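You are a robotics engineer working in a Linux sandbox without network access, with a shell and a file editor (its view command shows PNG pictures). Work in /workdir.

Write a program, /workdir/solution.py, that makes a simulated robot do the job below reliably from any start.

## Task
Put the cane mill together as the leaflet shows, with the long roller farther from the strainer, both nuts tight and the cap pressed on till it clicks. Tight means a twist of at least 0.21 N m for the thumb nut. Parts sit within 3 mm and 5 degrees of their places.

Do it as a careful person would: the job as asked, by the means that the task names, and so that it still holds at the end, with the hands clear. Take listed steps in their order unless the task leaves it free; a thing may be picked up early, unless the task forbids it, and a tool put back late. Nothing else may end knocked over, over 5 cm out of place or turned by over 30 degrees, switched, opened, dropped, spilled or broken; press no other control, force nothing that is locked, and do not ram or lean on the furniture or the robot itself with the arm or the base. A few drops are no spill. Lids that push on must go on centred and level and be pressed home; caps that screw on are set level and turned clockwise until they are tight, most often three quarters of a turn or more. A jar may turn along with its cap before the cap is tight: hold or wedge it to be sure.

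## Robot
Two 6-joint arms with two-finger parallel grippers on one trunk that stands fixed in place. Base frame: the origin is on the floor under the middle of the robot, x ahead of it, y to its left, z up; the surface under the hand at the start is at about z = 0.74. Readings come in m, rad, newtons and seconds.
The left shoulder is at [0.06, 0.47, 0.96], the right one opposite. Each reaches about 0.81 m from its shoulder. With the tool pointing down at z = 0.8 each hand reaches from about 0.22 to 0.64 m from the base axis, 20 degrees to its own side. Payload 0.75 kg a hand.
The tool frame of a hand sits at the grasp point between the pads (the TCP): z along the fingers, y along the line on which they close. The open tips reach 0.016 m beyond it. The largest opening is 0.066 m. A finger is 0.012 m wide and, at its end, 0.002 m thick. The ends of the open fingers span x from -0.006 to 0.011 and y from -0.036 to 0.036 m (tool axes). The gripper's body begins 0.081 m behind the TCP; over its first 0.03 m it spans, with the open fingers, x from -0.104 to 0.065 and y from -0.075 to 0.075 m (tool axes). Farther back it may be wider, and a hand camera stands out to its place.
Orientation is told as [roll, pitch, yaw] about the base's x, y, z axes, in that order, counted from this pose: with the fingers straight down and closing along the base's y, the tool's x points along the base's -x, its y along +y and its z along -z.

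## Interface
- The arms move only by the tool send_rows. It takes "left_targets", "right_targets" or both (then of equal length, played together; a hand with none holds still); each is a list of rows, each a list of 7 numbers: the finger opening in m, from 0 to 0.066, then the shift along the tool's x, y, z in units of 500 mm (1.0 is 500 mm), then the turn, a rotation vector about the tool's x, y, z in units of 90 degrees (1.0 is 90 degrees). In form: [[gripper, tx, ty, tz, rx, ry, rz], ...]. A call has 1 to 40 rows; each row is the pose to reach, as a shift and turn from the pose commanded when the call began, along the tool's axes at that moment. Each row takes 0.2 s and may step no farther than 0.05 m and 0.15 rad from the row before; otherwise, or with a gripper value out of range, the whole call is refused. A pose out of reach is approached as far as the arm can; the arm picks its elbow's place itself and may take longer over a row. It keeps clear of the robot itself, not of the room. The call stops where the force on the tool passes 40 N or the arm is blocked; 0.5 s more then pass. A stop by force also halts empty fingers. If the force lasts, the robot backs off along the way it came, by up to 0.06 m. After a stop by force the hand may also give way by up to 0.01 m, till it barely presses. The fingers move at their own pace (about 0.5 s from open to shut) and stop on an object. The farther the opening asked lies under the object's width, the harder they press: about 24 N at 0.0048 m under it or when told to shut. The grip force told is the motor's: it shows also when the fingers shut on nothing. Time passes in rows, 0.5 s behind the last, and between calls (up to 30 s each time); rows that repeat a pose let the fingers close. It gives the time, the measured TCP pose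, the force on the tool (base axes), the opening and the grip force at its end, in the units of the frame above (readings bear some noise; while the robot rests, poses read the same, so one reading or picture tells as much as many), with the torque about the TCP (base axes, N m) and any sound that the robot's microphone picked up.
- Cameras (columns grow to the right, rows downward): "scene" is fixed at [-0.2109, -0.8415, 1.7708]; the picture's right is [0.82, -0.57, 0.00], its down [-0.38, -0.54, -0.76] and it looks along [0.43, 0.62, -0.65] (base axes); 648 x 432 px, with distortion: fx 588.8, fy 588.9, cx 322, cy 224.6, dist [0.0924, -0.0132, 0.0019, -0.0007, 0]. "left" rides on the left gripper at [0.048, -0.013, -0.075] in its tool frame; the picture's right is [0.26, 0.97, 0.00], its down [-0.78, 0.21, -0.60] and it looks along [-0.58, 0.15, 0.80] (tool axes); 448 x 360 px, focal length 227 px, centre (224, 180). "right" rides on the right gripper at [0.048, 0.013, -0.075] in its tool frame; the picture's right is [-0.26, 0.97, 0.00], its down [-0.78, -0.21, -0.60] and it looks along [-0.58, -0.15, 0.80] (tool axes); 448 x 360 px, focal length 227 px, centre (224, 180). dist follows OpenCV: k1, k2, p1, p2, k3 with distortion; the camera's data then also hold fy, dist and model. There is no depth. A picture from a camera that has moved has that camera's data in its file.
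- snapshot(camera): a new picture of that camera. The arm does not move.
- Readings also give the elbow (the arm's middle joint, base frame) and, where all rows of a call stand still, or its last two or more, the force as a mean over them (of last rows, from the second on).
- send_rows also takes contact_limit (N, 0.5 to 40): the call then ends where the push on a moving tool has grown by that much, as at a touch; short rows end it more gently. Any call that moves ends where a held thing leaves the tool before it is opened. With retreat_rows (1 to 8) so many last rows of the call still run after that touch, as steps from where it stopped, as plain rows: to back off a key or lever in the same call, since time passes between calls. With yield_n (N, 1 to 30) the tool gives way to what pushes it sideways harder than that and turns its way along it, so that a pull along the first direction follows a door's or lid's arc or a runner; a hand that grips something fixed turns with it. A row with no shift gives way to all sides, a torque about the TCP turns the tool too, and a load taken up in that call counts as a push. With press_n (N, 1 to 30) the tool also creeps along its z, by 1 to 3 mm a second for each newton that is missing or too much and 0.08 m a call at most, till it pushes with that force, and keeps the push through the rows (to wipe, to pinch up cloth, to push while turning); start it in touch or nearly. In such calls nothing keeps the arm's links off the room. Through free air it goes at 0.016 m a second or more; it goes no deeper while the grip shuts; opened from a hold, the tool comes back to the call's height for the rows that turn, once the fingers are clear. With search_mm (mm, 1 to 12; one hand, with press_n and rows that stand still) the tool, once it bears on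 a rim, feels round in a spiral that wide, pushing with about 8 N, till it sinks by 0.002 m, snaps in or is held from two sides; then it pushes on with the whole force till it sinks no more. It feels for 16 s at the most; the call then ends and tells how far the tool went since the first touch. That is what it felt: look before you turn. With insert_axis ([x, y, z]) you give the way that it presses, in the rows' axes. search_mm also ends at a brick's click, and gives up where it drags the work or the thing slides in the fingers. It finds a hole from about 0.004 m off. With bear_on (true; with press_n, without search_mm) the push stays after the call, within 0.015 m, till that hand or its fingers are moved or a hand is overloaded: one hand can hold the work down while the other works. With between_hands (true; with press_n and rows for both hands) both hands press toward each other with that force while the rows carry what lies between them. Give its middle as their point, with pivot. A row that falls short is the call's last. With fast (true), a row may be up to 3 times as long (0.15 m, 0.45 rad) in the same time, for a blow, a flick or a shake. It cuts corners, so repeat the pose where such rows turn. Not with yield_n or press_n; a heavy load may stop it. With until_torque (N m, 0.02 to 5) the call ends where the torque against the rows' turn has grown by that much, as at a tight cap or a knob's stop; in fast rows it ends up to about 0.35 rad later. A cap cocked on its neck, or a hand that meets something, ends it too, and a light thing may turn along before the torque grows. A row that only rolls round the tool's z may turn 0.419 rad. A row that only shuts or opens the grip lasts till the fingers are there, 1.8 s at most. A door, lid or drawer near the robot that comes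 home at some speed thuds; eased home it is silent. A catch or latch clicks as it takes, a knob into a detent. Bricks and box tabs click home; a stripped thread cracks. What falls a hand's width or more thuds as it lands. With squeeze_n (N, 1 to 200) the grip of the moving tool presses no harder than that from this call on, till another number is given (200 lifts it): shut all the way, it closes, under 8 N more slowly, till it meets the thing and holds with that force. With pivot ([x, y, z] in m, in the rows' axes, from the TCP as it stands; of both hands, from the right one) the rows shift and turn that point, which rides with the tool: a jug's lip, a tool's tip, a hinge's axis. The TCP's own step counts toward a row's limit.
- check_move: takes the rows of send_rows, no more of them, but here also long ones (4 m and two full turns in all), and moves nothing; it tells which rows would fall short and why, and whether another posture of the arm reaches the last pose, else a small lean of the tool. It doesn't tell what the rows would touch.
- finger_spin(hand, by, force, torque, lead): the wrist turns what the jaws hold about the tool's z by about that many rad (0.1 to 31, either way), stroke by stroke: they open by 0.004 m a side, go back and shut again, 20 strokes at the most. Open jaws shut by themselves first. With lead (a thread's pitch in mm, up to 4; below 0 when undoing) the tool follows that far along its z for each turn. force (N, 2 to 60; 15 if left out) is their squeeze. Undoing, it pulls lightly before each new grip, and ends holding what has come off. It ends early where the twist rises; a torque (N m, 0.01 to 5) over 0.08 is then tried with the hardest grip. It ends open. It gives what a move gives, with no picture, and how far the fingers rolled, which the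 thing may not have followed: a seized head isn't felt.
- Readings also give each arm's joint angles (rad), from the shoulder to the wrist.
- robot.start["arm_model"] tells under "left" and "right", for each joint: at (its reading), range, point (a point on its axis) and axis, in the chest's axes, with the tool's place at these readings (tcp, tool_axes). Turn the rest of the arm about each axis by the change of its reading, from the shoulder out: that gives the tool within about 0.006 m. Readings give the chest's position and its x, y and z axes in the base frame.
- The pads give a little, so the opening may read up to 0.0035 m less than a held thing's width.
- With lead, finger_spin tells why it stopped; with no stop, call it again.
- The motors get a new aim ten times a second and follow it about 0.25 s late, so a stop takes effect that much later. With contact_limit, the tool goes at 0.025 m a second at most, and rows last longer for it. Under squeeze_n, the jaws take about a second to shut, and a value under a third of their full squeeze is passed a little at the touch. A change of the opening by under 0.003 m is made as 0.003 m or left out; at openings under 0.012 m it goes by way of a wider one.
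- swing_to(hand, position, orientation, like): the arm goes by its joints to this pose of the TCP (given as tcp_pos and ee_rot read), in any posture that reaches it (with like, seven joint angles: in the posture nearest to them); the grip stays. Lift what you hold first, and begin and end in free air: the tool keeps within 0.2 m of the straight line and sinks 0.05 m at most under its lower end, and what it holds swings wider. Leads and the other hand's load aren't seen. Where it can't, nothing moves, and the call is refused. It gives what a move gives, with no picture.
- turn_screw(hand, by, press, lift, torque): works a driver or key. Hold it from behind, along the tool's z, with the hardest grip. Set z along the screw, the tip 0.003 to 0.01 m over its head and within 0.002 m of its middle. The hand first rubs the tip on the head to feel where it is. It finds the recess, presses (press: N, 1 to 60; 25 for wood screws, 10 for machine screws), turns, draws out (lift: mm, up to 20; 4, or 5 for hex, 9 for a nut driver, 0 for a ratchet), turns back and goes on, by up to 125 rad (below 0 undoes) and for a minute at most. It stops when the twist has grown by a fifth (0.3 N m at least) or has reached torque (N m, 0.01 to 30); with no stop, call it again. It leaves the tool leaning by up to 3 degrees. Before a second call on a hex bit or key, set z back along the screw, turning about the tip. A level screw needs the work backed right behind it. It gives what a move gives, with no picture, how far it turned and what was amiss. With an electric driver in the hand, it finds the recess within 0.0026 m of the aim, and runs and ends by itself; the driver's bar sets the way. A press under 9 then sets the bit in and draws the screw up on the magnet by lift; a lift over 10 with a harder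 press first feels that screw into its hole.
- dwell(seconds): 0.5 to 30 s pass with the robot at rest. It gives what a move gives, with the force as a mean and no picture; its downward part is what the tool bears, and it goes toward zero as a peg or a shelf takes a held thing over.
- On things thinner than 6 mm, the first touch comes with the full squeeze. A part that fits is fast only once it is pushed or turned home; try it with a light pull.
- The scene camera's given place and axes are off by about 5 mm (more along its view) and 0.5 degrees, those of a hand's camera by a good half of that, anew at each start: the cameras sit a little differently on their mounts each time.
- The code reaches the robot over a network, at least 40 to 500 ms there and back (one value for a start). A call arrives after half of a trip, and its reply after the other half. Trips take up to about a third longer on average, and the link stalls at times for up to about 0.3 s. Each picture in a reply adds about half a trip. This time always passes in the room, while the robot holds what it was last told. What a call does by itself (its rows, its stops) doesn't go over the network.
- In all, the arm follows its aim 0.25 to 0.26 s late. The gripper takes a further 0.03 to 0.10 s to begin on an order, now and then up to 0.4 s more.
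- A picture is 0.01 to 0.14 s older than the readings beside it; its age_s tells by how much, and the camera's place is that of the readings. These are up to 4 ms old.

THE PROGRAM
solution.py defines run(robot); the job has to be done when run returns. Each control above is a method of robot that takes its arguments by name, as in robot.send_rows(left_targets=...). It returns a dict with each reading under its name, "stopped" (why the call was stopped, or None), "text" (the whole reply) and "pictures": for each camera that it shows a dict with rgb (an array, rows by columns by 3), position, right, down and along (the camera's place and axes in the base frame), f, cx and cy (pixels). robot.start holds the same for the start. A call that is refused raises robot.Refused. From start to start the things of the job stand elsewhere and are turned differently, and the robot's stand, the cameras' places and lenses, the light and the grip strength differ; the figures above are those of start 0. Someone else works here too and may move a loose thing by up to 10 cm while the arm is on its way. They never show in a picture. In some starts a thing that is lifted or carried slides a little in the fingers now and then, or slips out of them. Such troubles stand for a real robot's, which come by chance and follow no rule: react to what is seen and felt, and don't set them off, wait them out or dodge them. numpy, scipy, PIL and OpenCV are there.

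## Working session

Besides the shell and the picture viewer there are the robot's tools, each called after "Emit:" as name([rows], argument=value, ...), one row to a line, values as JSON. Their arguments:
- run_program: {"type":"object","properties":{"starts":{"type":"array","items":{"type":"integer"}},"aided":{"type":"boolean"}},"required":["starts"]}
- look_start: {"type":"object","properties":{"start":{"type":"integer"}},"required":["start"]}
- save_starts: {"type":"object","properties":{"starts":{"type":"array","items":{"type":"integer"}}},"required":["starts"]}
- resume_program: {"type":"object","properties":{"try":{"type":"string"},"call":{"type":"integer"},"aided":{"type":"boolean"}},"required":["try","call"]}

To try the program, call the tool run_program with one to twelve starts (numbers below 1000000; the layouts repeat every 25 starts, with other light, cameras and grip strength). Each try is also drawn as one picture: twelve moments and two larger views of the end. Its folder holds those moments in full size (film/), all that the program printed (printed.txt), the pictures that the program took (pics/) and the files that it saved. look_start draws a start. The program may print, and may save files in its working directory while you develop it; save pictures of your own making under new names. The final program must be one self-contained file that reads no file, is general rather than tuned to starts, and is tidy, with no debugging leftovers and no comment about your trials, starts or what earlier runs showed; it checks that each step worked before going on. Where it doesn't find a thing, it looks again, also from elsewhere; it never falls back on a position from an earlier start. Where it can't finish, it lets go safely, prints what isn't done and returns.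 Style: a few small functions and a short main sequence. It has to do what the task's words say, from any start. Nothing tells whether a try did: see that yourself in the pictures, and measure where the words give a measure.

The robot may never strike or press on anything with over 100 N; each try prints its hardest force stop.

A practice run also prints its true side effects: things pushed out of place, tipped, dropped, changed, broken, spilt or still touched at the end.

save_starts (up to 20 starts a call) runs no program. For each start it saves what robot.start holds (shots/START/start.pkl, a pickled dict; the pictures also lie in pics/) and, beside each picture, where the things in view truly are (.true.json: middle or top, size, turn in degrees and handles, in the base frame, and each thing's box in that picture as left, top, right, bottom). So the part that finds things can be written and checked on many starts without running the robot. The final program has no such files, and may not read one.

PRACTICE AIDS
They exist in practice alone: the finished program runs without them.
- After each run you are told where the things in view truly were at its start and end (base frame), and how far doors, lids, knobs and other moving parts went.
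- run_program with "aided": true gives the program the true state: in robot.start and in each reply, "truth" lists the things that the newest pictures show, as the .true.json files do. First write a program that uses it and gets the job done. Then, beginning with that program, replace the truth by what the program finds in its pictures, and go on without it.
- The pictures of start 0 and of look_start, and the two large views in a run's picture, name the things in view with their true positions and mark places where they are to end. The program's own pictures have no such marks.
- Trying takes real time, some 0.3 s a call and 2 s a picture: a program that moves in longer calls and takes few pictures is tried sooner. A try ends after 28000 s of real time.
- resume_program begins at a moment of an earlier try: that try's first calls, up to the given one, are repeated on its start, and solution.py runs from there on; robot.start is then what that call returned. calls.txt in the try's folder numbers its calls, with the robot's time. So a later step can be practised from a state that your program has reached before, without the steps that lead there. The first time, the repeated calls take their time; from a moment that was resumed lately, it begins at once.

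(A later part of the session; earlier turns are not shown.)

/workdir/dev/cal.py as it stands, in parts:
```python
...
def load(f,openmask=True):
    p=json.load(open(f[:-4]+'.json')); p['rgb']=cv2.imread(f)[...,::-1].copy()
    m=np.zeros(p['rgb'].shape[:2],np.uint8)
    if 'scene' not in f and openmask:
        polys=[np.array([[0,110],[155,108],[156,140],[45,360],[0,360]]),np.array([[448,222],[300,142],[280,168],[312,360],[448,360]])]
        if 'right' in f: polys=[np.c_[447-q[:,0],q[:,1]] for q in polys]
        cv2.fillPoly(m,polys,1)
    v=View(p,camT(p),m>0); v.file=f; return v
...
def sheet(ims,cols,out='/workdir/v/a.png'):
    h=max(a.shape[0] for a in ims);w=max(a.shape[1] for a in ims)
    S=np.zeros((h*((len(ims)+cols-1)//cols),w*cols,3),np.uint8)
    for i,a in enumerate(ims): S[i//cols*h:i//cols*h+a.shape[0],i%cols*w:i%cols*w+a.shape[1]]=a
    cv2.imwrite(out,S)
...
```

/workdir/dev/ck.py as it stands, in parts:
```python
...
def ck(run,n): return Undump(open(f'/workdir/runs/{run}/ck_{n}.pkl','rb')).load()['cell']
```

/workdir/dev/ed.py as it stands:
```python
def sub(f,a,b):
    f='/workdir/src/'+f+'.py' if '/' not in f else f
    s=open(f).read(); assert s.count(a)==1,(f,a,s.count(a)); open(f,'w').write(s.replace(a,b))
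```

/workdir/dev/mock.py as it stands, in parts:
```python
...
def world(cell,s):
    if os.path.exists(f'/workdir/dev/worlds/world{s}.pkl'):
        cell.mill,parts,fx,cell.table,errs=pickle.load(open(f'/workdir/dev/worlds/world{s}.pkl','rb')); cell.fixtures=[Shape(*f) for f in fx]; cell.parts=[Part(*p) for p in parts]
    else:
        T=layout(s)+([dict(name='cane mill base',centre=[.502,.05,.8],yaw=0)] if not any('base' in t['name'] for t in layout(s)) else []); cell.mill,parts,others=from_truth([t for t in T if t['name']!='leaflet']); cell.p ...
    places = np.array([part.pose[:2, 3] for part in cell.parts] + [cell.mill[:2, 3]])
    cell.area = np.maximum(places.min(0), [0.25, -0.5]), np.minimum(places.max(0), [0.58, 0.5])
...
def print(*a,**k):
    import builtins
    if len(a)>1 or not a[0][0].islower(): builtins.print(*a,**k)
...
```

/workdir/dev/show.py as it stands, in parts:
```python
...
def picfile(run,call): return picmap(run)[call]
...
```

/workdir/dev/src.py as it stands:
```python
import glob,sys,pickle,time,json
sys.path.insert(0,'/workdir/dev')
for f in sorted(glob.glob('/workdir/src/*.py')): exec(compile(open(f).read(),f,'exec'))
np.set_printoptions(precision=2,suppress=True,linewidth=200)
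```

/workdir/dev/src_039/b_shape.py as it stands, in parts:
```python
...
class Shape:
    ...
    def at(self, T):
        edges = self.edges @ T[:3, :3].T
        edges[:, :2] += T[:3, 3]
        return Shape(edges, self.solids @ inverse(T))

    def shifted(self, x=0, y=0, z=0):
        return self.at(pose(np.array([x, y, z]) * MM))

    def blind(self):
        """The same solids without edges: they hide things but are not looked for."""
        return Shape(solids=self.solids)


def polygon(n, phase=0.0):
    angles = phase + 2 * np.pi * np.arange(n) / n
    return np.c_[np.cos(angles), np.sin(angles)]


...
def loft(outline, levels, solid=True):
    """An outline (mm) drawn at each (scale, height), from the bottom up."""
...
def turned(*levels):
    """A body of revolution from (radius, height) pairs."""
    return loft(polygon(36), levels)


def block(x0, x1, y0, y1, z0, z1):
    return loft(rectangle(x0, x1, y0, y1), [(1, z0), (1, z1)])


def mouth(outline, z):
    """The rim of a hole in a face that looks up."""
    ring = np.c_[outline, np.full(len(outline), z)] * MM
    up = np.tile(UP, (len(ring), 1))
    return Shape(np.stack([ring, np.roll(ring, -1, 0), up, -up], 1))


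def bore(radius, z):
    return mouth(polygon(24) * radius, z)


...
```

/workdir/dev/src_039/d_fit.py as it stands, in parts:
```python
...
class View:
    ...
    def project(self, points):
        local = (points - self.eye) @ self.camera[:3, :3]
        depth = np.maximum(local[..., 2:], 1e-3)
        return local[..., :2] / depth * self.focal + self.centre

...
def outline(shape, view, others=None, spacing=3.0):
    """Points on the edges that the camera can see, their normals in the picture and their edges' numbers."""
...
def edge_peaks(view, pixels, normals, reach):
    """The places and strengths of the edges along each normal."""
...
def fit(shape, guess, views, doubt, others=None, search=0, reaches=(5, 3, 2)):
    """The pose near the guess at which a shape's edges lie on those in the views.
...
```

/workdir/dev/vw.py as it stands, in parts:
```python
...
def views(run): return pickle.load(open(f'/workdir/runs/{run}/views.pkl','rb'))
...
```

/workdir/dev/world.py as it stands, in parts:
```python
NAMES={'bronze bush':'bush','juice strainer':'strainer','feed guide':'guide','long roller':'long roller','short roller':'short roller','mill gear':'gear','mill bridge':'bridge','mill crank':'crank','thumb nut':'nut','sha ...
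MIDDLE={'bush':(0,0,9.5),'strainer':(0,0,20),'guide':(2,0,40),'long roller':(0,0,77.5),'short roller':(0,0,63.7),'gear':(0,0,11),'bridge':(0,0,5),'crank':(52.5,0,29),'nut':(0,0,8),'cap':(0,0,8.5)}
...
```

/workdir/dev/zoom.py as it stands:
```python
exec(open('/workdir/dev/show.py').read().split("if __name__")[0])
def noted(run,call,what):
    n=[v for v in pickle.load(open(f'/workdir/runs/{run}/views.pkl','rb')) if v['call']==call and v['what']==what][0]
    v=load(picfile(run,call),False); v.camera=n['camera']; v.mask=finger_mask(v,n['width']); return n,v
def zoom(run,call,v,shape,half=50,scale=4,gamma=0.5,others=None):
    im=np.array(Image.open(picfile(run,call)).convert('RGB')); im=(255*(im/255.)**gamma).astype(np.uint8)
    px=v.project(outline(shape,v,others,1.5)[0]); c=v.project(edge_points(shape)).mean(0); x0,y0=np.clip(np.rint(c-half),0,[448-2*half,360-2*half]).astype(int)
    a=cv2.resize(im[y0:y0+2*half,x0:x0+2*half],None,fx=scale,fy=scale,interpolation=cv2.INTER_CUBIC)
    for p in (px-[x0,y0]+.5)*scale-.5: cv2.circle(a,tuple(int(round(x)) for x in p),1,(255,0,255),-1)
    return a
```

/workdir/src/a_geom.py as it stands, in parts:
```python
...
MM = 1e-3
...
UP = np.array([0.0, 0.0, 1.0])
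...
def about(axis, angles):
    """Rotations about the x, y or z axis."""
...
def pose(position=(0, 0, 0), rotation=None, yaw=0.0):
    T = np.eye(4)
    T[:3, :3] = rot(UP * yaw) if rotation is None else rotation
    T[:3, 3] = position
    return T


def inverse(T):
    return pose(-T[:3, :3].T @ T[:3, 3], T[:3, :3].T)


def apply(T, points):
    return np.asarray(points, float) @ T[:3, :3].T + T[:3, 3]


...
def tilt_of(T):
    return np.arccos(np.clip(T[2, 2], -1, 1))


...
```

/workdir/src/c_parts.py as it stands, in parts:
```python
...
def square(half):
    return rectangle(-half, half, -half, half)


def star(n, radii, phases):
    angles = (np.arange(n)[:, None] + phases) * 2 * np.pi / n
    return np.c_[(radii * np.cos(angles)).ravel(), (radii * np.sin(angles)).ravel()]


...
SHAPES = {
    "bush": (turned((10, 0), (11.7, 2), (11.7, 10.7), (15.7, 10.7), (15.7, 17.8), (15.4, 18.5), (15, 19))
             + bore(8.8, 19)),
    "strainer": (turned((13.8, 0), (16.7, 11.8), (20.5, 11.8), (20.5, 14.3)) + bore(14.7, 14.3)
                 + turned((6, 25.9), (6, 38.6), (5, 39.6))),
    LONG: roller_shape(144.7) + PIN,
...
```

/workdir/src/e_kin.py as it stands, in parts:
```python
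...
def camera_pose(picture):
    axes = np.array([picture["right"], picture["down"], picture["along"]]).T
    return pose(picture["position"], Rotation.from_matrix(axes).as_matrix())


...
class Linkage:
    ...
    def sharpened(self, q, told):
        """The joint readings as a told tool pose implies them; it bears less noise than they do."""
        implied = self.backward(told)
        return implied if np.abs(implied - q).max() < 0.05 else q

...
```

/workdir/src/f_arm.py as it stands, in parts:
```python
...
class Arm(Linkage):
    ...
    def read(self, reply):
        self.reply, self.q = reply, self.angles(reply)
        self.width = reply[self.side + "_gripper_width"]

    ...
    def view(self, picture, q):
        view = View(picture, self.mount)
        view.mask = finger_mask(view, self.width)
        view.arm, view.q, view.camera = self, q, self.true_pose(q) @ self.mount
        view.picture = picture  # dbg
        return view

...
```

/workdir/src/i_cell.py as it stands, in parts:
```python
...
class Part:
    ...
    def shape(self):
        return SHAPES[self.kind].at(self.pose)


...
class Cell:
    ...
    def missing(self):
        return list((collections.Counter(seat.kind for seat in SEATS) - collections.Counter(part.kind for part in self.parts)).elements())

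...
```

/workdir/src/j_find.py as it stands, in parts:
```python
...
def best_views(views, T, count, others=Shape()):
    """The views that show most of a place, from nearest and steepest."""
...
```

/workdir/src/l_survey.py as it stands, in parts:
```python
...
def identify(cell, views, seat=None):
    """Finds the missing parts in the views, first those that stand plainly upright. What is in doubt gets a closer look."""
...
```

View /workdir/v/a.png

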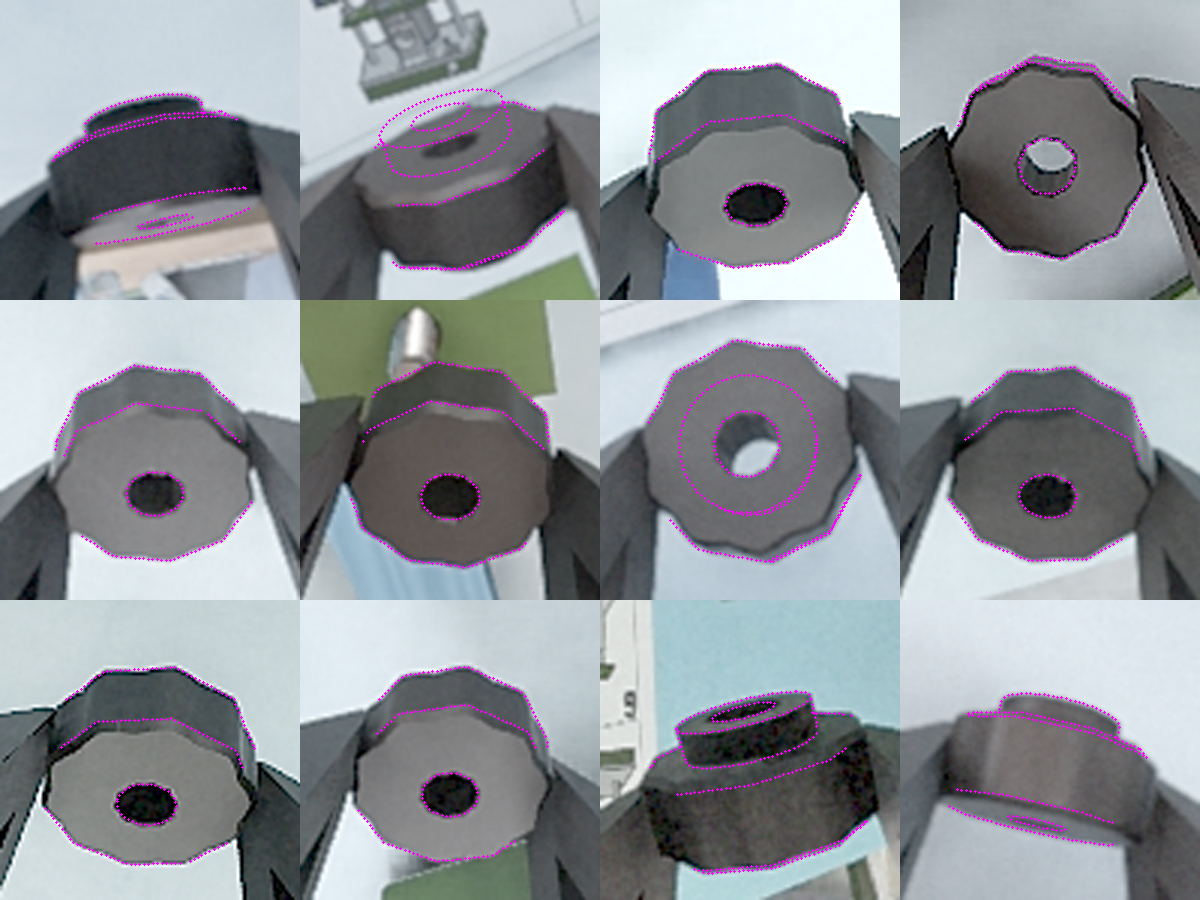

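```bash
cd /workdir && cp -r src dev/src_041 && cat > dev/e.py <<'E'
import sys; sys.path.insert(0,'dev')
from ed import sub
sub('c_parts','''    "nut": (loft(star(10, [14.5, 15.4], [0, 0.5]), [(1, 5.8), (1, 16)], solid=False)
            + turned((7, 0), (7, 5.8), (14.4, 5.8), (14.4, 16)).blind() + bore(4.2, 16)),''',
'''    "nut": (loft(15.3 * polygon(10, np.pi / 10), [(0.93, 4.4), (1, 5.3), (1, 15.1), (0.93, 16)]) + turned((8.8, 0), (8.8, 4.4))
            + bore(4.2, 16) + under(bore(4.2, 0))),''')
sub('c_parts','''def toward_robot''','''def under(shape):
    return shape.at(pose(rotation=about(0, np.pi)))


def toward_robot''')
sub('c_parts','''             + bore(8.8, 19)),''','''             + bore(8.8, 19) + under(bore(8.8, 0))),''')
E
python dev/e.py; cat > dev/t.py <<'E'
exec(open('/workdir/dev/zoom.py').read())
S=SHAPES['nut']; F=pose(UP*.016,about(0,np.pi)); F2=pose(UP*.0204,about(0,np.pi))
for run in ['041_start1','041_start8','041_start20','041_start7','041_start14']:
    L=pickle.load(open(f'/workdir/runs/{run}/log.pkl','rb')); last=-9
    for n in pickle.load(open(f'/workdir/runs/{run}/views.pkl','rb')):
        if n['what'] in('hand','table') and n['kind']=='nut':
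            if n['what']=='hand' and n['call']-last<12 and lastw=='hand': last=n['call']; continue
            last,lastw=n['call'],n['what']
            n,v=noted(run,n['call'],n['what']); T=n['T']
            tr=[t for t in L[n['call']][2].get('truth',[]) if t['name']=='thumb nut']
            if not tr: continue
            t=min(tr,key=lambda t:np.linalg.norm(t['centre']-T[:3,3]))
            if np.linalg.norm(t['centre']-T[:3,3])>.03: continue
            D=[.003]*3+[.05]*3 if n['what']=='hand' else [.004,.004,.002,.02,.02,.1]
            R=[max((fit(S,G@pose(yaw=np.radians(a)),[v],D,search=6,reaches=(4,3,2)) for a in (0,12,24)),key=lambda r:r[1]) for G in (T,T@(F2 if n['what']=='hand' else F))]
            print(run[4:],n['call'],n['what'],'believed %3.0f true %3d'%(np.degrees(tilt_of(T)),t['tilt']),'old %.2f same %.2f/%d flipped %.2f/%d'%(n['f'],R[0][1],R[0][2],R[1][1],R[1][2]))
E
python dev/t.py
```

```text
start1 475 table believed   0 true   0 old 0.72 same 0.72/152 flipped 0.28/188
start1 477 table believed   1 true   0 old 0.64 same 0.65/168 flipped 0.35/206
start1 571 table believed 150 true  30 old 0.82 same 0.54/149 flipped 0.76/114
start1 573 table believed 150 true  30 old 0.81 same 0.52/200 flipped 0.76/168
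start1 612 table believed   1 true   0 old 0.66 same 0.66/178 flipped 0.49/235
start1 614 table believed   0 true   0 old 0.61 same 0.65/171 flipped 0.31/220
start1 722 table believed 176 true   0 old 0.73 same 0.40/211 flipped 0.61/159
start1 724 table believed 176 true   0 old 0.47 same 0.49/218 flipped 0.22/191
start1 755 table believed  92 true  90 old 0.74 same 0.63/134 flipped 0.30/122
start1 757 table believed  93 true  90 old 0.69 same 0.63/158 flipped 0.39/160
start1 808 table believed 153 true  27 old 0.56 same 0.41/158 flipped 0.56/138
start1 812 table believed 155 true  27 old 0.79 same 0.53/145 flipped 0.73/112
start1 814 table believed 155 true  27 old 0.78 same 0.44/188 flipped 0.68/164
start8 421 table believed   0 true   0 old 0.73 same 0.72/145 flipped 0.46/193
start8 423 table believed   0 true   0 old 0.74 same 0.77/164 flipped 0.51/220
start8 543 table believed 172 true   0 old 0.83 same 0.52/180 flipped 0.67/136
start8 545 table believed 177 true   0 old 0.82 same 0.53/248 flipped 0.74/186
start8 564 table believed 177 true   0 old 0.68 same 0.47/211 flipped 0.68/158
start8 566 table believed 178 true   0 old 0.57 same 0.47/213 flipped 0.23/181
start8 652 table believed 142 true  90 old 0.44 same 0.31/183 flipped 0.39/137
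start8 655 table believed  38 true  90 old 0.46 same 0.32/193 flipped 0.32/178
start8 658 table believed 147 true  90 old 0.46 same 0.34/188 flipped 0.36/144
start8 662 table believed 144 true  90 old 0.45 same 0.31/170 flipped 0.34/134
start8 664 table believed 144 true  90 old 0.41 same 0.26/227 flipped 0.30/171
start8 821 table believed 139 true  90 old 0.48 same 0.30/162 flipped 0.35/124
start8 824 table believed  43 true  90 old 0.43 same 0.34/188 flipped 0.32/170
start8 828 table believed 136 true  90 old 0.55 same 0.32/204 flipped 0.39/154
start8 832 table believed  46 true  90 old 0.43 same 0.34/185 flipped 0.31/167
start8 835 table believed  51 true  90 old 0.53 same 0.46/130 flipped 0.32/148
start8 837 table believed  50 true  90 old 0.49 same 0.45/174 flipped 0.30/198
start20 446 table believed 171 true   0 old 0.87 same 0.43/180 flipped 0.69/136
start20 448 table believed 171 true   0 old 0.74 same 0.40/242 flipped 0.60/177
start20 536 table believed 180 true   0 old 0.82 same 0.56/217 flipped 0.77/170
start20 539 table believed 180 true   0 old 0.81 same 0.46/171 flipped 0.72/129
start20 541 table believed 180 true   0 old 0.79 same 0.48/246 flipped 0.70/185
start20 654 table believed 120 true  90 old 0.57 same 0.38/211 flipped 0.41/159
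start20 656 table believed 118 true  90 old 0.57 same 0.37/249 flipped 0.40/186
start20 777 table believed 135 true  90 old 0.43 same 0.21/140 flipped 0.30/192
start20 779 table believed 136 true  90 old 0.23 same 0.20/172 flipped 0.19/197
start20 888 table believed 135 true  90 old 0.42 same 0.26/143 flipped 0.25/184
start20 1044 table believed  53 true  90 old 0.35 same 0.23/201 flipped 0.24/169
start7 396 table believed   0 true   0 old 0.76 same 0.80/163 flipped 0.53/219
start7 398 table believed   0 true   0 old 0.73 same 0.82/174 flipped 0.60/233
start7 500 table believed   0 true   0 old 0.79 same 0.79/156 flipped 0.54/208
start7 502 table believed   0 true   0 old 0.76 same 0.80/157 flipped 0.54/205
start14 419 table believed   0 true   0 old 0.76 same 0.68/157 flipped 0.48/205
start14 421 table believed   0 true   0 old 0.67 same 0.65/198 flipped 0.48/256
start14 539 table believed   0 true   0 old 0.88 same 0.80/129 flipped 0.59/170
start14 541 table believed   0 true   0 old 0.76 same 0.75/158 flipped 0.54/210
```

```bash
cd /workdir && cat src/j_find.py | sed -n '1,168p' | awk '/^class Volume/,0' | head -150; sed -n '/def bears/,/^$/p' src/e_room.py
```

```text
class Volume:
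    """What the views agree on, at each point of the room over the table."""
    CELL, CORNER, SIZE = np.array([3, 3, 4]) * MM, np.array([0.13, -0.66, TABLE_Z]), (240, 440)

    def __init__(self, views, height):
        self.views, images = views, [traits(view) for view in views]
        self.layers = np.zeros((len(COLOURS) + 2, *self.SIZE, int(height / self.CELL[2]) + 1), np.int8)
        for level in range(self.layers.shape[-1]):
            total = np.zeros((*self.SIZE, len(self.layers) + 1), np.float32)
            for view, image in zip(views, images):
                plane = np.c_[[0, self.CELL[1], 0], [self.CELL[0], 0, 0], self.CORNER + level * self.CELL * UP - view.eye]
                matrix = np.diag([0.5, 0.5, 1]) @ view.lens @ view.camera[:3, :3].T @ plane
                total += cv2.warpPerspective(image, matrix, self.SIZE[::-1], flags=cv2.INTER_LINEAR | cv2.WARP_INVERSE_MAP)
            self.layers[..., level] = np.moveaxis(100 * total[..., :-1] / (total[..., -1:] + 150), -1, 0)
        bare = cv2.morphologyEx((self.layers[0, ..., 0] > 50).astype(np.uint8), cv2.MORPH_OPEN, np.ones((9, 9), np.uint8))
        border = max(cv2.findContours(bare, cv2.RETR_EXTERNAL, cv2.CHAIN_APPROX_SIMPLE)[0], key=cv2.contourArea)
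        self.table = np.argwhere(cv2.fillConvexPoly(np.zeros_like(bare), cv2.convexHull(border), 1)) * self.CELL[:2] + self.CORNER[:2]

    def read(self, layer, places, offsets):
        """A layer's values (0 to 1) at each offset (columns) from each place (rows)."""
        cells, steps = (np.rint(points / self.CELL).astype(np.int32) for points in (places - self.CORNER, offsets))
        _, _, width, height = self.layers.shape
        columns = ((cells[:, 0] * width + cells[:, 1]) * height)[:, None] + (steps[:, 0] * width + steps[:, 1]) * height
        return np.take(self.layers[layer], columns + np.clip(cells[:, 2:] + steps[:, 2], 0, height - 1), mode="clip") * np.float32(0.01)

    def explain(self, shape, colour):
        """Fades a colour around a thing that accounts for it."""
        corners = np.rint((edge_points(shape) - self.CORNER) / self.CELL).astype(np.int32)[:, 1::-1]
        area = cv2.fillConvexPoly(np.zeros(self.SIZE, np.uint8), cv2.convexHull(corners.copy()), 1)
        self.layers[list(COLOURS).index(colour), cv2.dilate(area, np.ones((7, 7), np.uint8)) > 0] //= 3

    def search(self, shape, colour, families, terrain, count, places):
        """The likeliest poses, best first, of a shape that rests on the terrain."""
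        layer, body = list(COLOURS).index(colour), inner_points(shape, 40)
        middle, hull, found = body.mean(0), load_balls(shape)[:, :3], []
        places = np.c_[places, terrain.heights(places)]
        paint = self.read(layer, places, np.outer(np.arange(4, 40, 8) * MM, UP)).max(1)
        coarse = np.all(np.rint((places - self.CORNER) / self.CELL)[:, :2] % 2 == 0, 1)
        places = places[(paint > 0.25) & (coarse | (len(families) == 1))]
        for tilted, yaws in families:
            feet = (hull - middle) @ tilted.T
            feet = feet[np.argsort(feet[:, 2])][::1 + len(feet) // 80]
            T = pose(-tilted @ middle - feet[0] * UP, tilted)
            edges, normals, _ = outline(shape.at(T), OVERHEAD, spacing=4)
            edges, normals = edges[::1 + len(edges) // 70], normals[::1 + len(edges) // 70] @ [1, -1j]
            for R in about(2, yaws):
                at = np.c_[places[:, :2], terrain.rest(places, (feet - feet[0] * UP) @ R.T)]
                paint = self.read(layer, at, apply(T, body) @ R.T).mean(1)
                at, paint = at[paint > 0.2], paint[paint > 0.2]
                doubled = (normals * (R[0, 0] + 1j * R[1, 0])) ** 2 / len(edges)
                scores = paint * (0.15 * paint + self.read(-2, at, edges @ R.T) @ doubled.real + self.read(-1, at, edges @ R.T) @ doubled.imag)
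                found += [(scores[i], pose(at[i], R) @ T) for i in peaks(at, scores, count)]
        ends = np.array([apply(T, [hull.min(0), hull.max(0)]).ravel() for _, T in found])
        return [found[i] for i in peaks(ends, np.array([score for score, _ in found]), count, 0.03)]


def best_views(views, T, count, others=Shape()):
    """The views that show most of a place, from nearest and steepest."""
    points = T[:3, 3] + np.r_[np.c_[0.025 * polygon(6), np.zeros(6)], [0.03 * UP]]

    def worth(view):
        sight = view.eye - T[:3, 3]
        shown = view.shows(view.project(points)) & ~hidden(others.solids, view.eye, points)
        return shown.mean() ** 2 * (sight @ view.camera[:3, 2] < 0) * sight[2] / (sight @ sight)
    return sorted(views, key=worth)[-count:]


def find_mill(views):
    """Where one arm's views show the mill, and how well it fits there."""
    volume = Volume(views, 0.06)
    guesses = volume.search(BASE, "steel", attitudes(BASE, [0]), Terrain([]), 8, volume.table[::3])
    fits = [fit(BASE, T, [view], [0.01] * 3 + [0.05] * 3, search=15, reaches=(8, 6, 4, 2))
            for _, T in guesses for view in best_views(views, T, 2)]
    T, found, _ = max(fits, key=lambda result: result[1] * min(result[2], 150), default=(pose(), 0, 0))
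    return pose([*T[:2, 3], TABLE_Z], yaw=yaw_of(T)), found


def find_fixtures(volume, mill):
    """The leaflet, which stands behind the mill, and the rollers' holder."""
    ground, fixtures = Terrain([BASE.at(mill)]), []
    behind = volume.table[volume.table[:, 0] > mill[0, 3] + 0.1]
    for score, T in volume.search(LEAFLET_FOOT, "steel", [(np.eye(3), np.arange(-0.6, 0.6, 0.03))], ground, 1, behind):
        fixtures += [LEAFLET.at(T)] * int(score > 0.12)
    free = volume.table[Terrain(fixtures).heights(volume.table) < TABLE_Z + 0.001]
    for score, T in volume.search(HOLDER, "bronze", attitudes(HOLDER, [0], period=np.pi), ground, 1, free):
        fixtures += [HOLDER.at(T)] * int(score > 0.25)
    return fixtures, free


HINT_SWAY = 0.03


def find_part(volume, kind, terrain, others, places, fallen, hints=()):
    """Where a part of this kind shows best, upright or also fallen, and how well it fits there."""
    shape, sides = SHAPES[kind], 4 if kind in ("guide", "bridge", "crank") else 1
    middle, guesses, matches = pose(inner_points(shape, 40).mean(0)), [(0.3, T, HINT_SWAY) for T in hints], [(0, pose(), 0)]
    for tilts, sway, count in [([0], 0.01, 6), (range(60, 121, 10) if kind in ROLLERS else range(15, 181, 15), 0.15, 14)][:1 + fallen]:
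        families = attitudes(shape, tilts, sides, LOOKS_ALIKE.get(kind, 0.01))
        guesses += [(score, T, sway) for score, T in volume.search(shape, PAINT.get(kind, "steel"), families, terrain, count, places)]
    for score, T, sway in guesses:
        T, found, count = fit(shape.at(inverse(middle)), T @ middle, best_views(volume.views, T @ middle, 5, others),
                              [0.006, 0.006, 0.003, sway, sway, 0.15], others, search=4, reaches=(4, 3, 2))
        found *= min(1, count / 60) * (1 if sway == HINT_SWAY else terrain.bears(shape.at(T @ inverse(middle))))
        matches.append((found * score ** 0.25 * (1 - sway), T @ inverse(middle), found))
    find_part.matches = matches  # dbg
    return max(matches, key=lambda match: match[0])[1:]


def longest(rollers, views, others):
    """Which of these rollers' poses shows the long one's shaft best."""
    end = loft(square(5.1), [(1, 128), (1, 144.7)]) + PIN
    return np.argmax([fit(end, T, best_views(views, T @ pose(0.13 * UP), 5, others), [0.002] * 3 + [0.01, 0.01, 0.3], others, search=2)[1]
                      for T in rollers])
    def bears(self, shape):
        """How well a shape's place agrees with its resting on the terrain: 1 is well."""
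        points = load_balls(shape)[:, :3]
        gaps = points[:, 2] - self.heights(points)
        return 1 / (1 + (max(gaps.min() - 0.002, -np.percentile(gaps, 8) - 0.002, 0) / 0.004) ** 2)
```

```bash
cd /workdir && grep "found nut\|closer" runs/041_start20/dbg.txt | head -12 | sed 's/  */ /g'; echo; grep "found nut\|closer" runs/041_start8/dbg.txt | head -12| sed 's/  */ /g'; cat dev/t5.py | head -30 | cut -c1-200; cat dev/ck.py dev/rec.py | cut -c1-220
```

```text
79 found nut False f 0.51 [ 652.5 -121. 738.5] 0
79 found nut False f 0.51 [ 652.5 -121. 738.5] 0
79 found nut False f 0.51 [ 652.5 -121. 738.5] 0
79 found nut False f 0.45 [400.4 291.9 739.5] 0
89 closer f 0.44 [543.7 488.8 741.2] 0
89 found nut True f 0.78 [398.4 289.7 760.6] 164
476 found nut False f 0.09 [413. 282.3 743.5] 0
476 found nut False f 0.09 [413. 282.3 743.5] 0
476 found nut True f 0.46 [412.8 284.2 761. ] 150
492 closer f 0.46 [413.9 272.3 761. ] 129
492 found nut True f 0.20 [502.4 87.5 873.9] 88
499 found nut False f 0.09 [413. 282.3 743.5] 0

77 found nut False f 0.69 [395.5 275.5 737.8] 0
77 found nut False f 0.43 [ 477.3 -197.1 739.7] 0
77 found nut False f 0.43 [ 477.3 -197.1 739.7] 0
77 found nut True f 0.74 [ 475.9 -198.3 760.7] 170
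595 found nut False f 0.39 [ 475. -206.6 735.4] 0
595 found nut False f 0.39 [ 475. -206.6 735.4] 0
595 found nut True f 0.50 [ 470.3 -203. 762.1] 158
611 closer f 0.46 [ 471.6 -202.6 756.5] 142
611 found nut True f 0.42 [366.6 4.5 812.4] 95
622 closer f 0.42 [373.6 24.7 787.4] 6
632 found nut False f 0.39 [ 475. -206.6 735.4] 0
632 found nut False f 0.39 [ 475. -206.6 735.4] 0
exec(open('/workdir/dev/sv.py').read())
import resource
def P(*a):
    if VERB: print('   ',*a)
def mm(d): return np.round(np.asarray(d) * 1e3, 1)
def note(*a): pass
def truth(*a): pass
VERB='-v' in sys.argv
class R0: pass
for s in map(int,[a for a in sys.argv[1:] if a[0]!='-']):
    d=load_survey(s); r=R0(); r.start=d['start']; cell=Cell(r); t0=time.process_time(); rounds=[]; close=[]
    for a in cell.arms:
        mine=[o for o in d['views'] if o['side']==a.side]; f=find_mount(a,[o['picture'] for o in mine if o['what']!='mill'])
        rounds.append([a.view(o['picture'],o['q']) for o in mine if o['what']!='mill']); close+=[a.view(o['picture'],o['q']) for o in mine if o['what']=='mill'][1:]
    tm,parts,_=from_truth(d['truth'])
    sights=list(map(find_mill,rounds)); mill,found=max(sights,key=lambda s:s[1]); t1=time.process_time()
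    views=sum(rounds,[])+close; cell.mill=calibrate(cell.arms,views,mill); t2=time.process_time()
    closer=[]
    def look_closely(cell,arm,middle,ch): closer.append(mm(middle)); return best_views(views,pose(middle),5)
    identify(cell,views); t3=time.process_time()
    def err(p):
        return min((np.linalg.norm(apply(p.pose,np.array(MIDDLE[kk])*MM)-t['centre']) for kk,_,t in parts if kk==p.kind),default=9)*1e3
    print('##',s,'sights',[(mm(T[:2,3]-tm[:2,3]).tolist(),round(f,2)) for T,f in sights],'cal',mm(cell.mill[:2,3]-tm[:2,3]),mm(yaw_of(cell.mill)),'fix',len(cell.fixtures),'missing',cell.missing(),'clo
      't %.0f %.0f %.0f'%(t1-t0,t2-t1,t3-t2),'MB',resource.getrusage(0).ru_maxrss//1024)
    print('   ',' '.join('%s:%.0f%s'%(p.kind[:3],err(p),'(t%.0f)'%np.degrees(tilt_of(p.pose)) if tilt_of(p.pose)>.05 else '') for p in cell.parts),flush=True)
    pickle.dump((cell.mill,[(p.kind,p.pose) for p in cell.parts],[(f.edges,f.solids) for f in cell.fixtures],cell.table,[a.errors for a in cell.arms]),open(f'/tmp/world{s}.pkl','wb'))
exec(open('/workdir/dev/src.py').read())
exec(open('/workdir/dev/rec.py').read().split('def run(')[0])
def P(*a): print(*a)
def note(*a): pass
def truth(*a): pass
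class R: n=0
ROBOT=R()
def ck(run,n): return Undump(open(f'/workdir/runs/{run}/ck_{n}.pkl','rb')).load()['cell']
import pickle, time, traceback, os
np.set_printoptions(precision=1, suppress=True, linewidth=200)
class Recorder:
    def __init__(s, robot):
        s.robot, s.start, s.Refused = robot, robot.start, robot.Refused; s.first = 0
        s.log = [('start', {}, s.slim(robot.start))]; s.truth = robot.start.get('truth', []); s.last = robot.start; s.views = []
    @property
    def n(s): return s.first + len(s.log) - 1
    def slim(s, r):
        d = {a: b for a, b in r.items() if a != 'pictures'}
        d['pictures'] = {c: {a: b for a, b in p.items() if a != 'rgb'} for c, p in r['pictures'].items()}
        return d
    def __getattr__(s, n):
        def call(**k):
            r = getattr(s.robot, n)(**k)
            s.log.append((n, k, s.slim(r))); s.truth = r.get('truth', s.truth)
            if 'left_tcp_pos' in r: s.last = r
            return r
        return call
    def save(s):
        open('first.txt', 'w').write(str(s.first))
        pickle.dump(s.log, open('log.pkl', 'wb')); pickle.dump(s.views, open('views.pkl', 'wb'))
class Dump(pickle.Pickler):
    def persistent_id(s, o):
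        if isinstance(o, Recorder): return ('robot',)
        if isinstance(o, type) and globals().get(o.__name__) is o: return ('class', o.__name__)
        if isinstance(o, Grip): return next(('grip', k, g.index(o)) for k, g in GRIPS.items() if o in g)
        if isinstance(o, Seat): return ('seat', SEATS.index(o))
class Undump(pickle.Unpickler):
    def persistent_load(s, p): return ROBOT if p[0] == 'robot' else globals()[p[1]] if p[0] == 'class' else SEATS[p[1]] if p[0] == 'seat' else GRIPS[p[1]][p[2]]
def checkpoint(label, **state):
    Dump(open(f'ck_{ROBOT.n}.pkl', 'wb')).dump(state); P('#ck', label)
def resumed():
    if 'arm_model' in ROBOT.start and ROBOT.start.get('time_s', 1) == 0: return None
    d, n, *at = open('/workdir/dev/resume.txt').read().split(); ROBOT.first = int(at[0] if at else n)
    return Undump(open(f'/workdir/runs/{d}/ck_{n}.pkl', 'rb')).load()
def P(*a): print(ROBOT.n, *a, file=open('dbg.txt', 'a'))
def extra(r): return [l for l in r['text'].split('\n') if not l.startswith(('left_', 'right_', 'left joints', 'right joints', 'truth', 'chest', 'time', 'stops so'))] or ''
def mm(d): return np.round(np.asarray(d) * 1e3, 1)
def run(robot):
    global ROBOT
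    ROBOT = r = Recorder(robot); t = time.time(); c = time.process_time()
    try: experiment(r)
    except Exception: print(traceback.format_exc()[-500:]); P(traceback.format_exc())
    r.save(); print('calls', r.n, 'real s', round(time.time() - t), 'cpu', round(time.process_time() - c))
```

```bash
cd /workdir && cat > dev/rp.py <<'E'
exec(open('/workdir/dev/zoom.py').read()); exec(open('/workdir/dev/ck.py').read().split('\n',1)[1]); exec(open('/workdir/dev/world.py').read())
from PIL import Image
@functools.cache
def log(run): return pickle.load(open(f'/workdir/runs/{run}/log.pkl','rb'))
def first_of(run): return int(open(f'/workdir/runs/{run}/first.txt').read())
def cks(run): return sorted(int(f.split('_')[-1][:-4]) for f in glob.glob(f'/workdir/runs/{run}/ck_*.pkl'))
def cell_at(run,call): return ck(run,max([n for n in cks(run) if n<=call] or cks(run)[:1]))
def views_of(run,cell,a,b):
    out=[]; f0=first_of(run)
    for n,(name,kw,r) in enumerate(log(run),f0):
        if 'left_tcp_pos' in r: last=r
        if name=='snapshot' and a<=n<=b:
            arm=cell.arms[kw['camera']=='right']; arm.read(last); p=dict(r['pictures'][kw['camera']]); p['rgb']=np.array(Image.open(picfile(run,n)).convert('RGB'))
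            v=arm.view(p,arm.sharpened(arm.q,camera_pose(p)@inverse(arm.given_mount))); v.call=n; out.append(v)
    return out
def truths(run,a,b):
    T={}
    for n,(name,kw,r) in enumerate(log(run),first_of(run)):
        if a<=n<=b:
            for t in r.get('truth') or []: T[t['name'],tuple(np.round(np.array(t['centre'])/.006))]=t
    return list(T.values())
def judge(part,tr):
    c=apply(part.pose,np.array(MIDDLE[part.kind])*MM); T=[t for t in tr if NAMES.get(t['name'])==part.kind]
    if not T: return part.kind[:5]+':?'
    t=min(T,key=lambda t:np.linalg.norm(c-t['centre'])); a=np.degrees(tilt_of(part.pose))
    return '%s:%.0f'%(part.kind[:5],1e3*np.linalg.norm(c-t['centre']))+('(t%.0f/%d)'%(a,t['tilt']) if a>4 or t['tilt']>4 else '')
E
cat > dev/t6.py <<'E'
exec(open('/workdir/dev/rp.py').read())
fs=[]
def P(*a):
    if a[0]==' found' and (a[1]=='nut' or a[2]): fs.append((a[1][:5],a[2],a[3]))
for run in sys.argv[1:]:
    n=cks(run)[0]; cell=ck(run,n); views=views_of(run,cell,0,n)[:32]; cell.parts=[]; cell.table=None; fs.clear()
    def look_closely(cell,arm,middle,ch): return best_views(views,pose(middle),5)
    identify(cell,views); tr=truths(run,0,n)
    print(run,cell.missing(),' '.join(judge(p,tr) for p in cell.parts),fs,flush=True)
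E
(python dev/t6.py 041_start{20,8,1} > /tmp/a.txt &  python dev/t6.py 041_start{3,7,16} > /tmp/b.txt; wait); cat /tmp/a.txt /tmp/b.txt
```

```text
041_start20 [] bridg:6 crank:9 gear:9 gear:9 bush:9 bush:8 bush:5 bush:5 cap:6 strai:8 nut:6 nut:9 short:6 guide:9 long :7 [('nut', False, 'f 0.73'), ('nut', False, 'f 0.68'), ('long ', True, 'f 0.47')]
041_start8 [] bridg:4 crank:3 gear:2 gear:2 bush:2 bush:2 bush:2 bush:3 cap:2 strai:3 short:3 long :2 guide:4 nut:2 nut:1 [('nut', False, 'f 0.76'), ('nut', False, 'f 0.74')]
041_start1 [] bridg:8 crank:3 bush:5 bush:3 bush:3 bush:4 cap:5 strai:3 guide:4 nut:5 nut:6 gear:7 long :6 short:7 gear:5 [('nut', False, 'f 0.74'), ('nut', False, 'f 0.72'), ('gear', True, 'f 0.47')]
041_start3 [] bridg:9 crank:6 bush:7 bush:4 bush:5 cap:5 strai:7 short:9 long :9 guide:5 nut:8 nut:3 bush:3 gear:3 gear:7 [('nut', False, 'f 0.61'), ('nut', False, 'f 0.62'), ('gear', True, 'f 0.47'), ('gear', True, 'f 0.48')]
041_start7 [] bridg:6 gear:8 gear:11 bush:3 bush:4 bush:8 bush:3 cap:10 strai:7 short:5 long :8 guide:5 nut:4 nut:9 crank:9 [('nut', False, 'f 0.81'), ('nut', False, 'f 0.78')]
041_start16 [] bridg:4 crank:4 bush:2 bush:3 bush:4 bush:2 cap:1 strai:3 guide:2 nut:5 nut:3 gear:2 long :3 short:5 gear:3 [('nut', False, 'f 0.73'), ('nut', False, 'f 0.64'), ('gear', True, 'f 0.47')]
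```

```bash
cd /workdir && cat > dev/t.py <<'E'
exec(open('/workdir/dev/rp.py').read())
ims=[]
for kind,what,half,runs in (('gear','hand',90,(7,8)),('gear','table',60,(1,15)),('cap','hand',45,(7,8)),('crank','hand',90,(8,22))):
    for s in runs:
        run='041_start%d'%s
        V=[n for n in pickle.load(open(f'/workdir/runs/{run}/views.pkl','rb')) if n['what']==what and n['kind']==kind]
        if not V: run='041_start17'; V=[n for n in pickle.load(open(f'/workdir/runs/{run}/views.pkl','rb')) if n['what']==what and n['kind']==kind]
        n,v=noted(run,V[0]['call'],what)
        ims.append(cv2.resize(zoom(run,n['call'],v,SHAPES[kind].at(n['T']),half=half,scale=max(2,round(180/half)),gamma=.7),(360,360))); print(kind,what,round(n['f'],2))
sheet(ims,4,'/workdir/v/a.png')
E
python dev/t.py; grep -n "PAINT\b\|LOOKS_ALIKE =" src/j_find.py | head -3; sed -n 1,25p src/j_find.py
```

```text
gear hand 0.63
gear hand 0.6
gear table 0.7
gear table 0.7
cap hand 0.76
cap hand 0.83
crank hand 0.65
crank hand 0.69
12:PAINT = {"bridge": "green", "crank": "green", "gear": "black", "nut": "black", "bush": "bronze", "cap": "red"}
13:LOOKS_ALIKE = {"guide": 2 * np.pi, "crank": 2 * np.pi, "bridge": np.pi, "gear": np.pi / 2}
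154:        guesses += [(score, T, sway) for score, T in volume.search(shape, PAINT.get(kind, "steel"), families, terrain, count, places)]


# ---------------------------------------------------------------- finding things in many pictures at once

# Means and spreads of lightness, red over green, yellow over blue (logarithms against the table's) and of roughness.
COLOURS = {"table": [(-0.05, 0.005, 0.015, 0.1), (0.1, 0.025, 0.04, 0.2)],
           "steel": [(-0.4, -0.025, -0.05, 0.5), (0.3, 0.035, 0.075, 0.35)],
           "black": [(-1.5, -0.05, -0.12, 0.6), (0.4, 0.04, 0.06, 0.4)],
           "green": [(-0.9, -0.65, -0.11, 0.5), (0.4, 0.2, 0.07, 0.5)],
           "red": [(-0.75, 1.0, 0.45, 0.5), (0.35, 0.3, 0.17, 0.5)],
           "bronze": [(-0.6, 0.22, 0.55, 0.5), (0.5, 0.12, 0.22, 0.5)]}
PAINT = {"bridge": "green", "crank": "green", "gear": "black", "nut": "black", "bush": "bronze", "cap": "red"}
LOOKS_ALIKE = {"guide": 2 * np.pi, "crank": 2 * np.pi, "bridge": np.pi, "gear": np.pi / 2}
OVERHEAD = View({"rgb": np.zeros((480, 480, 3), np.uint8), "f": 1000, "cx": 240, "cy": 240}, pose(UP, np.diag([1, -1, -1])))


def traits(view):
    """Each pixel's share in the colours and the way its edge would run if level, weighted by how steeply it looks down."""
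    flat = np.float32((np.stack(np.meshgrid(*map(np.arange, view.mask.shape[::-1])), -1) - view.centre) / view.focal)
    rays = np.float32(np.dstack([flat, np.ones(view.mask.shape)]) @ view.camera[:3, :3].T)
    weight = np.maximum(-unit(rays)[..., 2], 0) ** 4 * ~view.mask / (view.eye[2] - TABLE_Z) ** 2
    ground = view.eye + rays * (TABLE_Z - view.eye[2]) / np.minimum(rays[..., 2:], -1e-3)
    rgb = cv2.GaussianBlur(view.rgb.astype(np.float32), (0, 0), 0.6) + 4
    dx, dy = (slope * SLOPE_UNIT for slope in view.slopes)
    energy = np.sum(dx * dx + dy * dy, -1)
```

View /workdir/v/a.png

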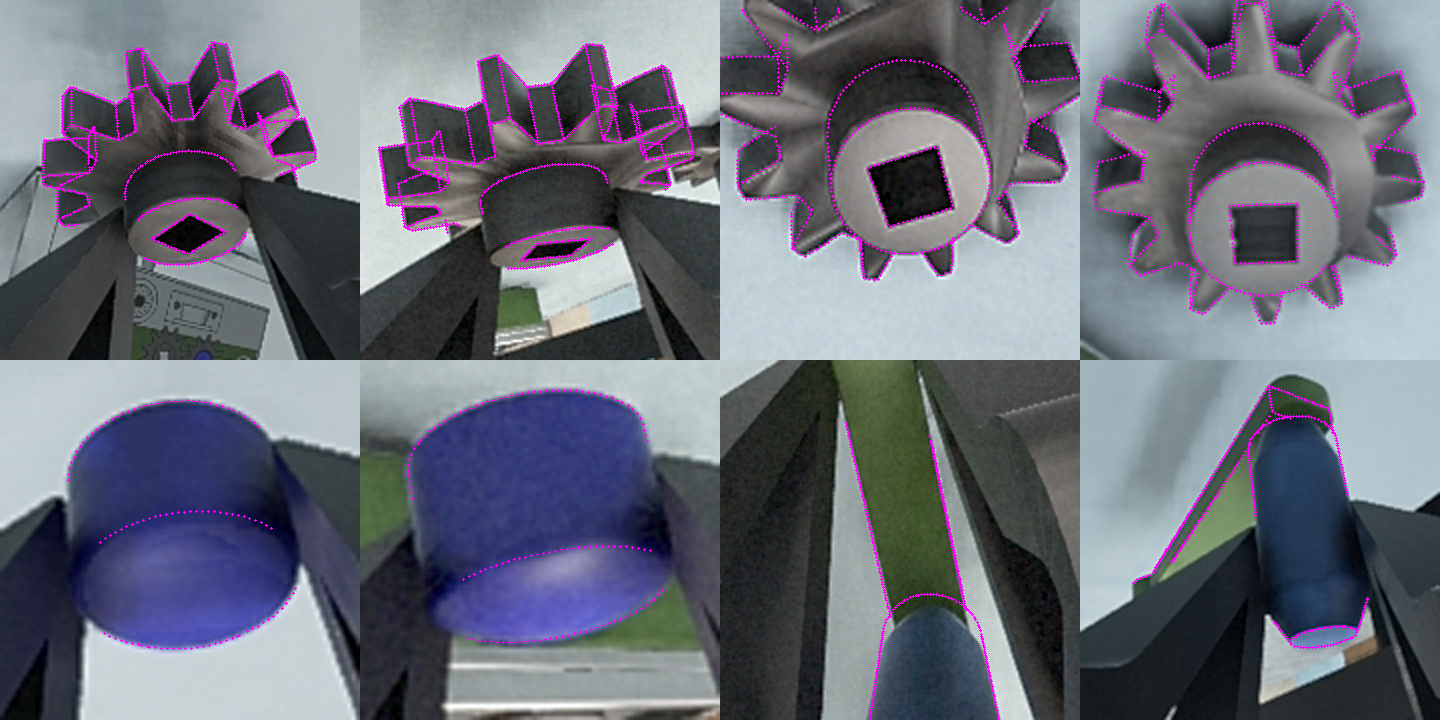

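```bash
cd /workdir && cat > dev/t.py <<'E'
exec(open('/workdir/dev/rp.py').read())
def crank(r0,z0,z1,R,z2,r3,H,X,E,T):
    return (turned((13.2, 0), (13.2, 15.7)) + mouth(square(5.6), 15.7) + block(12, E, -8.3, 8.3, 0, T)
              + turned((r0, z0), (R, z1), (R, z2), (r3, H)).shifted(X))
items=[]
for run in sorted(glob.glob('runs/041_start*')):
    run=run[5:]; V=[n for n in pickle.load(open(f'/workdir/runs/{run}/views.pkl','rb')) if n['kind']=='crank' and n['f']>.5]
    for what,k in(('hand',1),('table',2),('placed',2)): items+=[(run,n['call'],what) for n in V if n['what']==what][:k]
print(len(items)); data=[noted(*i) for i in items]
def score(S,v,T):
    p,nn,_=outline(S.at(T),v); pl,w=edge_peaks(v,v.project(p),nn,2); return np.mean(np.max(w*np.exp(-.5*(pl/.7)**2),1))
th=dict(r0=7,z0=8,z1=22,R=10.6,z2=48,r3=6.9,H=57.5,X=106.9,E=113,T=7.4); D=[.002,.002,.002,.03,.03,.03]; Ts=[n['T'] for n,v in data]
def total(th):
    S=crank(**th); R=[fit(S,T,[v],D,reaches=(3,2))[0] for T,(n,v) in zip(Ts,data)]
    return np.mean([score(S,v,T) for T,(n,v) in zip(R,data)]),R
best,Ts=total(th); print(best,'old',np.mean([score(SHAPES['crank'],v,n['T']) for n,v in data]))
for step in (.6,.6,.4,.3,.2):
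    for k in th:
        for d in (step,-step):
            t2={**th,k:th[k]+d*(5 if k in('z1','z2') else 2 if k in('z0','E') else 1)}; s,R=total(t2)
            if s>best: best,th,Ts=s,t2,R; break
    print(step,round(best,3),{k:round(x,1) for k,x in th.items()})
S=crank(**th); pick=np.linspace(0,len(data)-1,6).astype(int)
sheet([zoom(*items[i][:2],data[i][1],S.at(Ts[i]),half=130,scale=2,gamma=.8)[...,::-1].copy() for i in pick],3,'/workdir/v/a.png')
E
time python dev/t.py
```

```text
30
0.6261834474992101 old 0.6313616503683098
0.6 0.658 {'r0': 7.6, 'z0': 8, 'z1': 19.0, 'R': 10.6, 'z2': 51.0, 'r3': 6.9, 'H': 58.1, 'X': 106.9, 'E': 111.8, 'T': 7.4}
0.6 0.658 {'r0': 7.6, 'z0': 8, 'z1': 19.0, 'R': 10.6, 'z2': 51.0, 'r3': 6.9, 'H': 58.1, 'X': 106.9, 'E': 111.8, 'T': 7.4}
0.4 0.659 {'r0': 7.6, 'z0': 8, 'z1': 19.0, 'R': 10.6, 'z2': 51.0, 'r3': 6.9, 'H': 57.7, 'X': 106.9, 'E': 111.8, 'T': 7.4}
0.3 0.659 {'r0': 7.6, 'z0': 8, 'z1': 19.0, 'R': 10.6, 'z2': 51.0, 'r3': 6.9, 'H': 57.7, 'X': 106.9, 'E': 111.8, 'T': 7.4}
0.2 0.662 {'r0': 7.6, 'z0': 8, 'z1': 19.0, 'R': 10.8, 'z2': 51.0, 'r3': 7.1, 'H': 57.7, 'X': 106.9, 'E': 111.4, 'T': 7.4}
real	0m15.381s
user	0m15.197s
sys	0m0.145s
```

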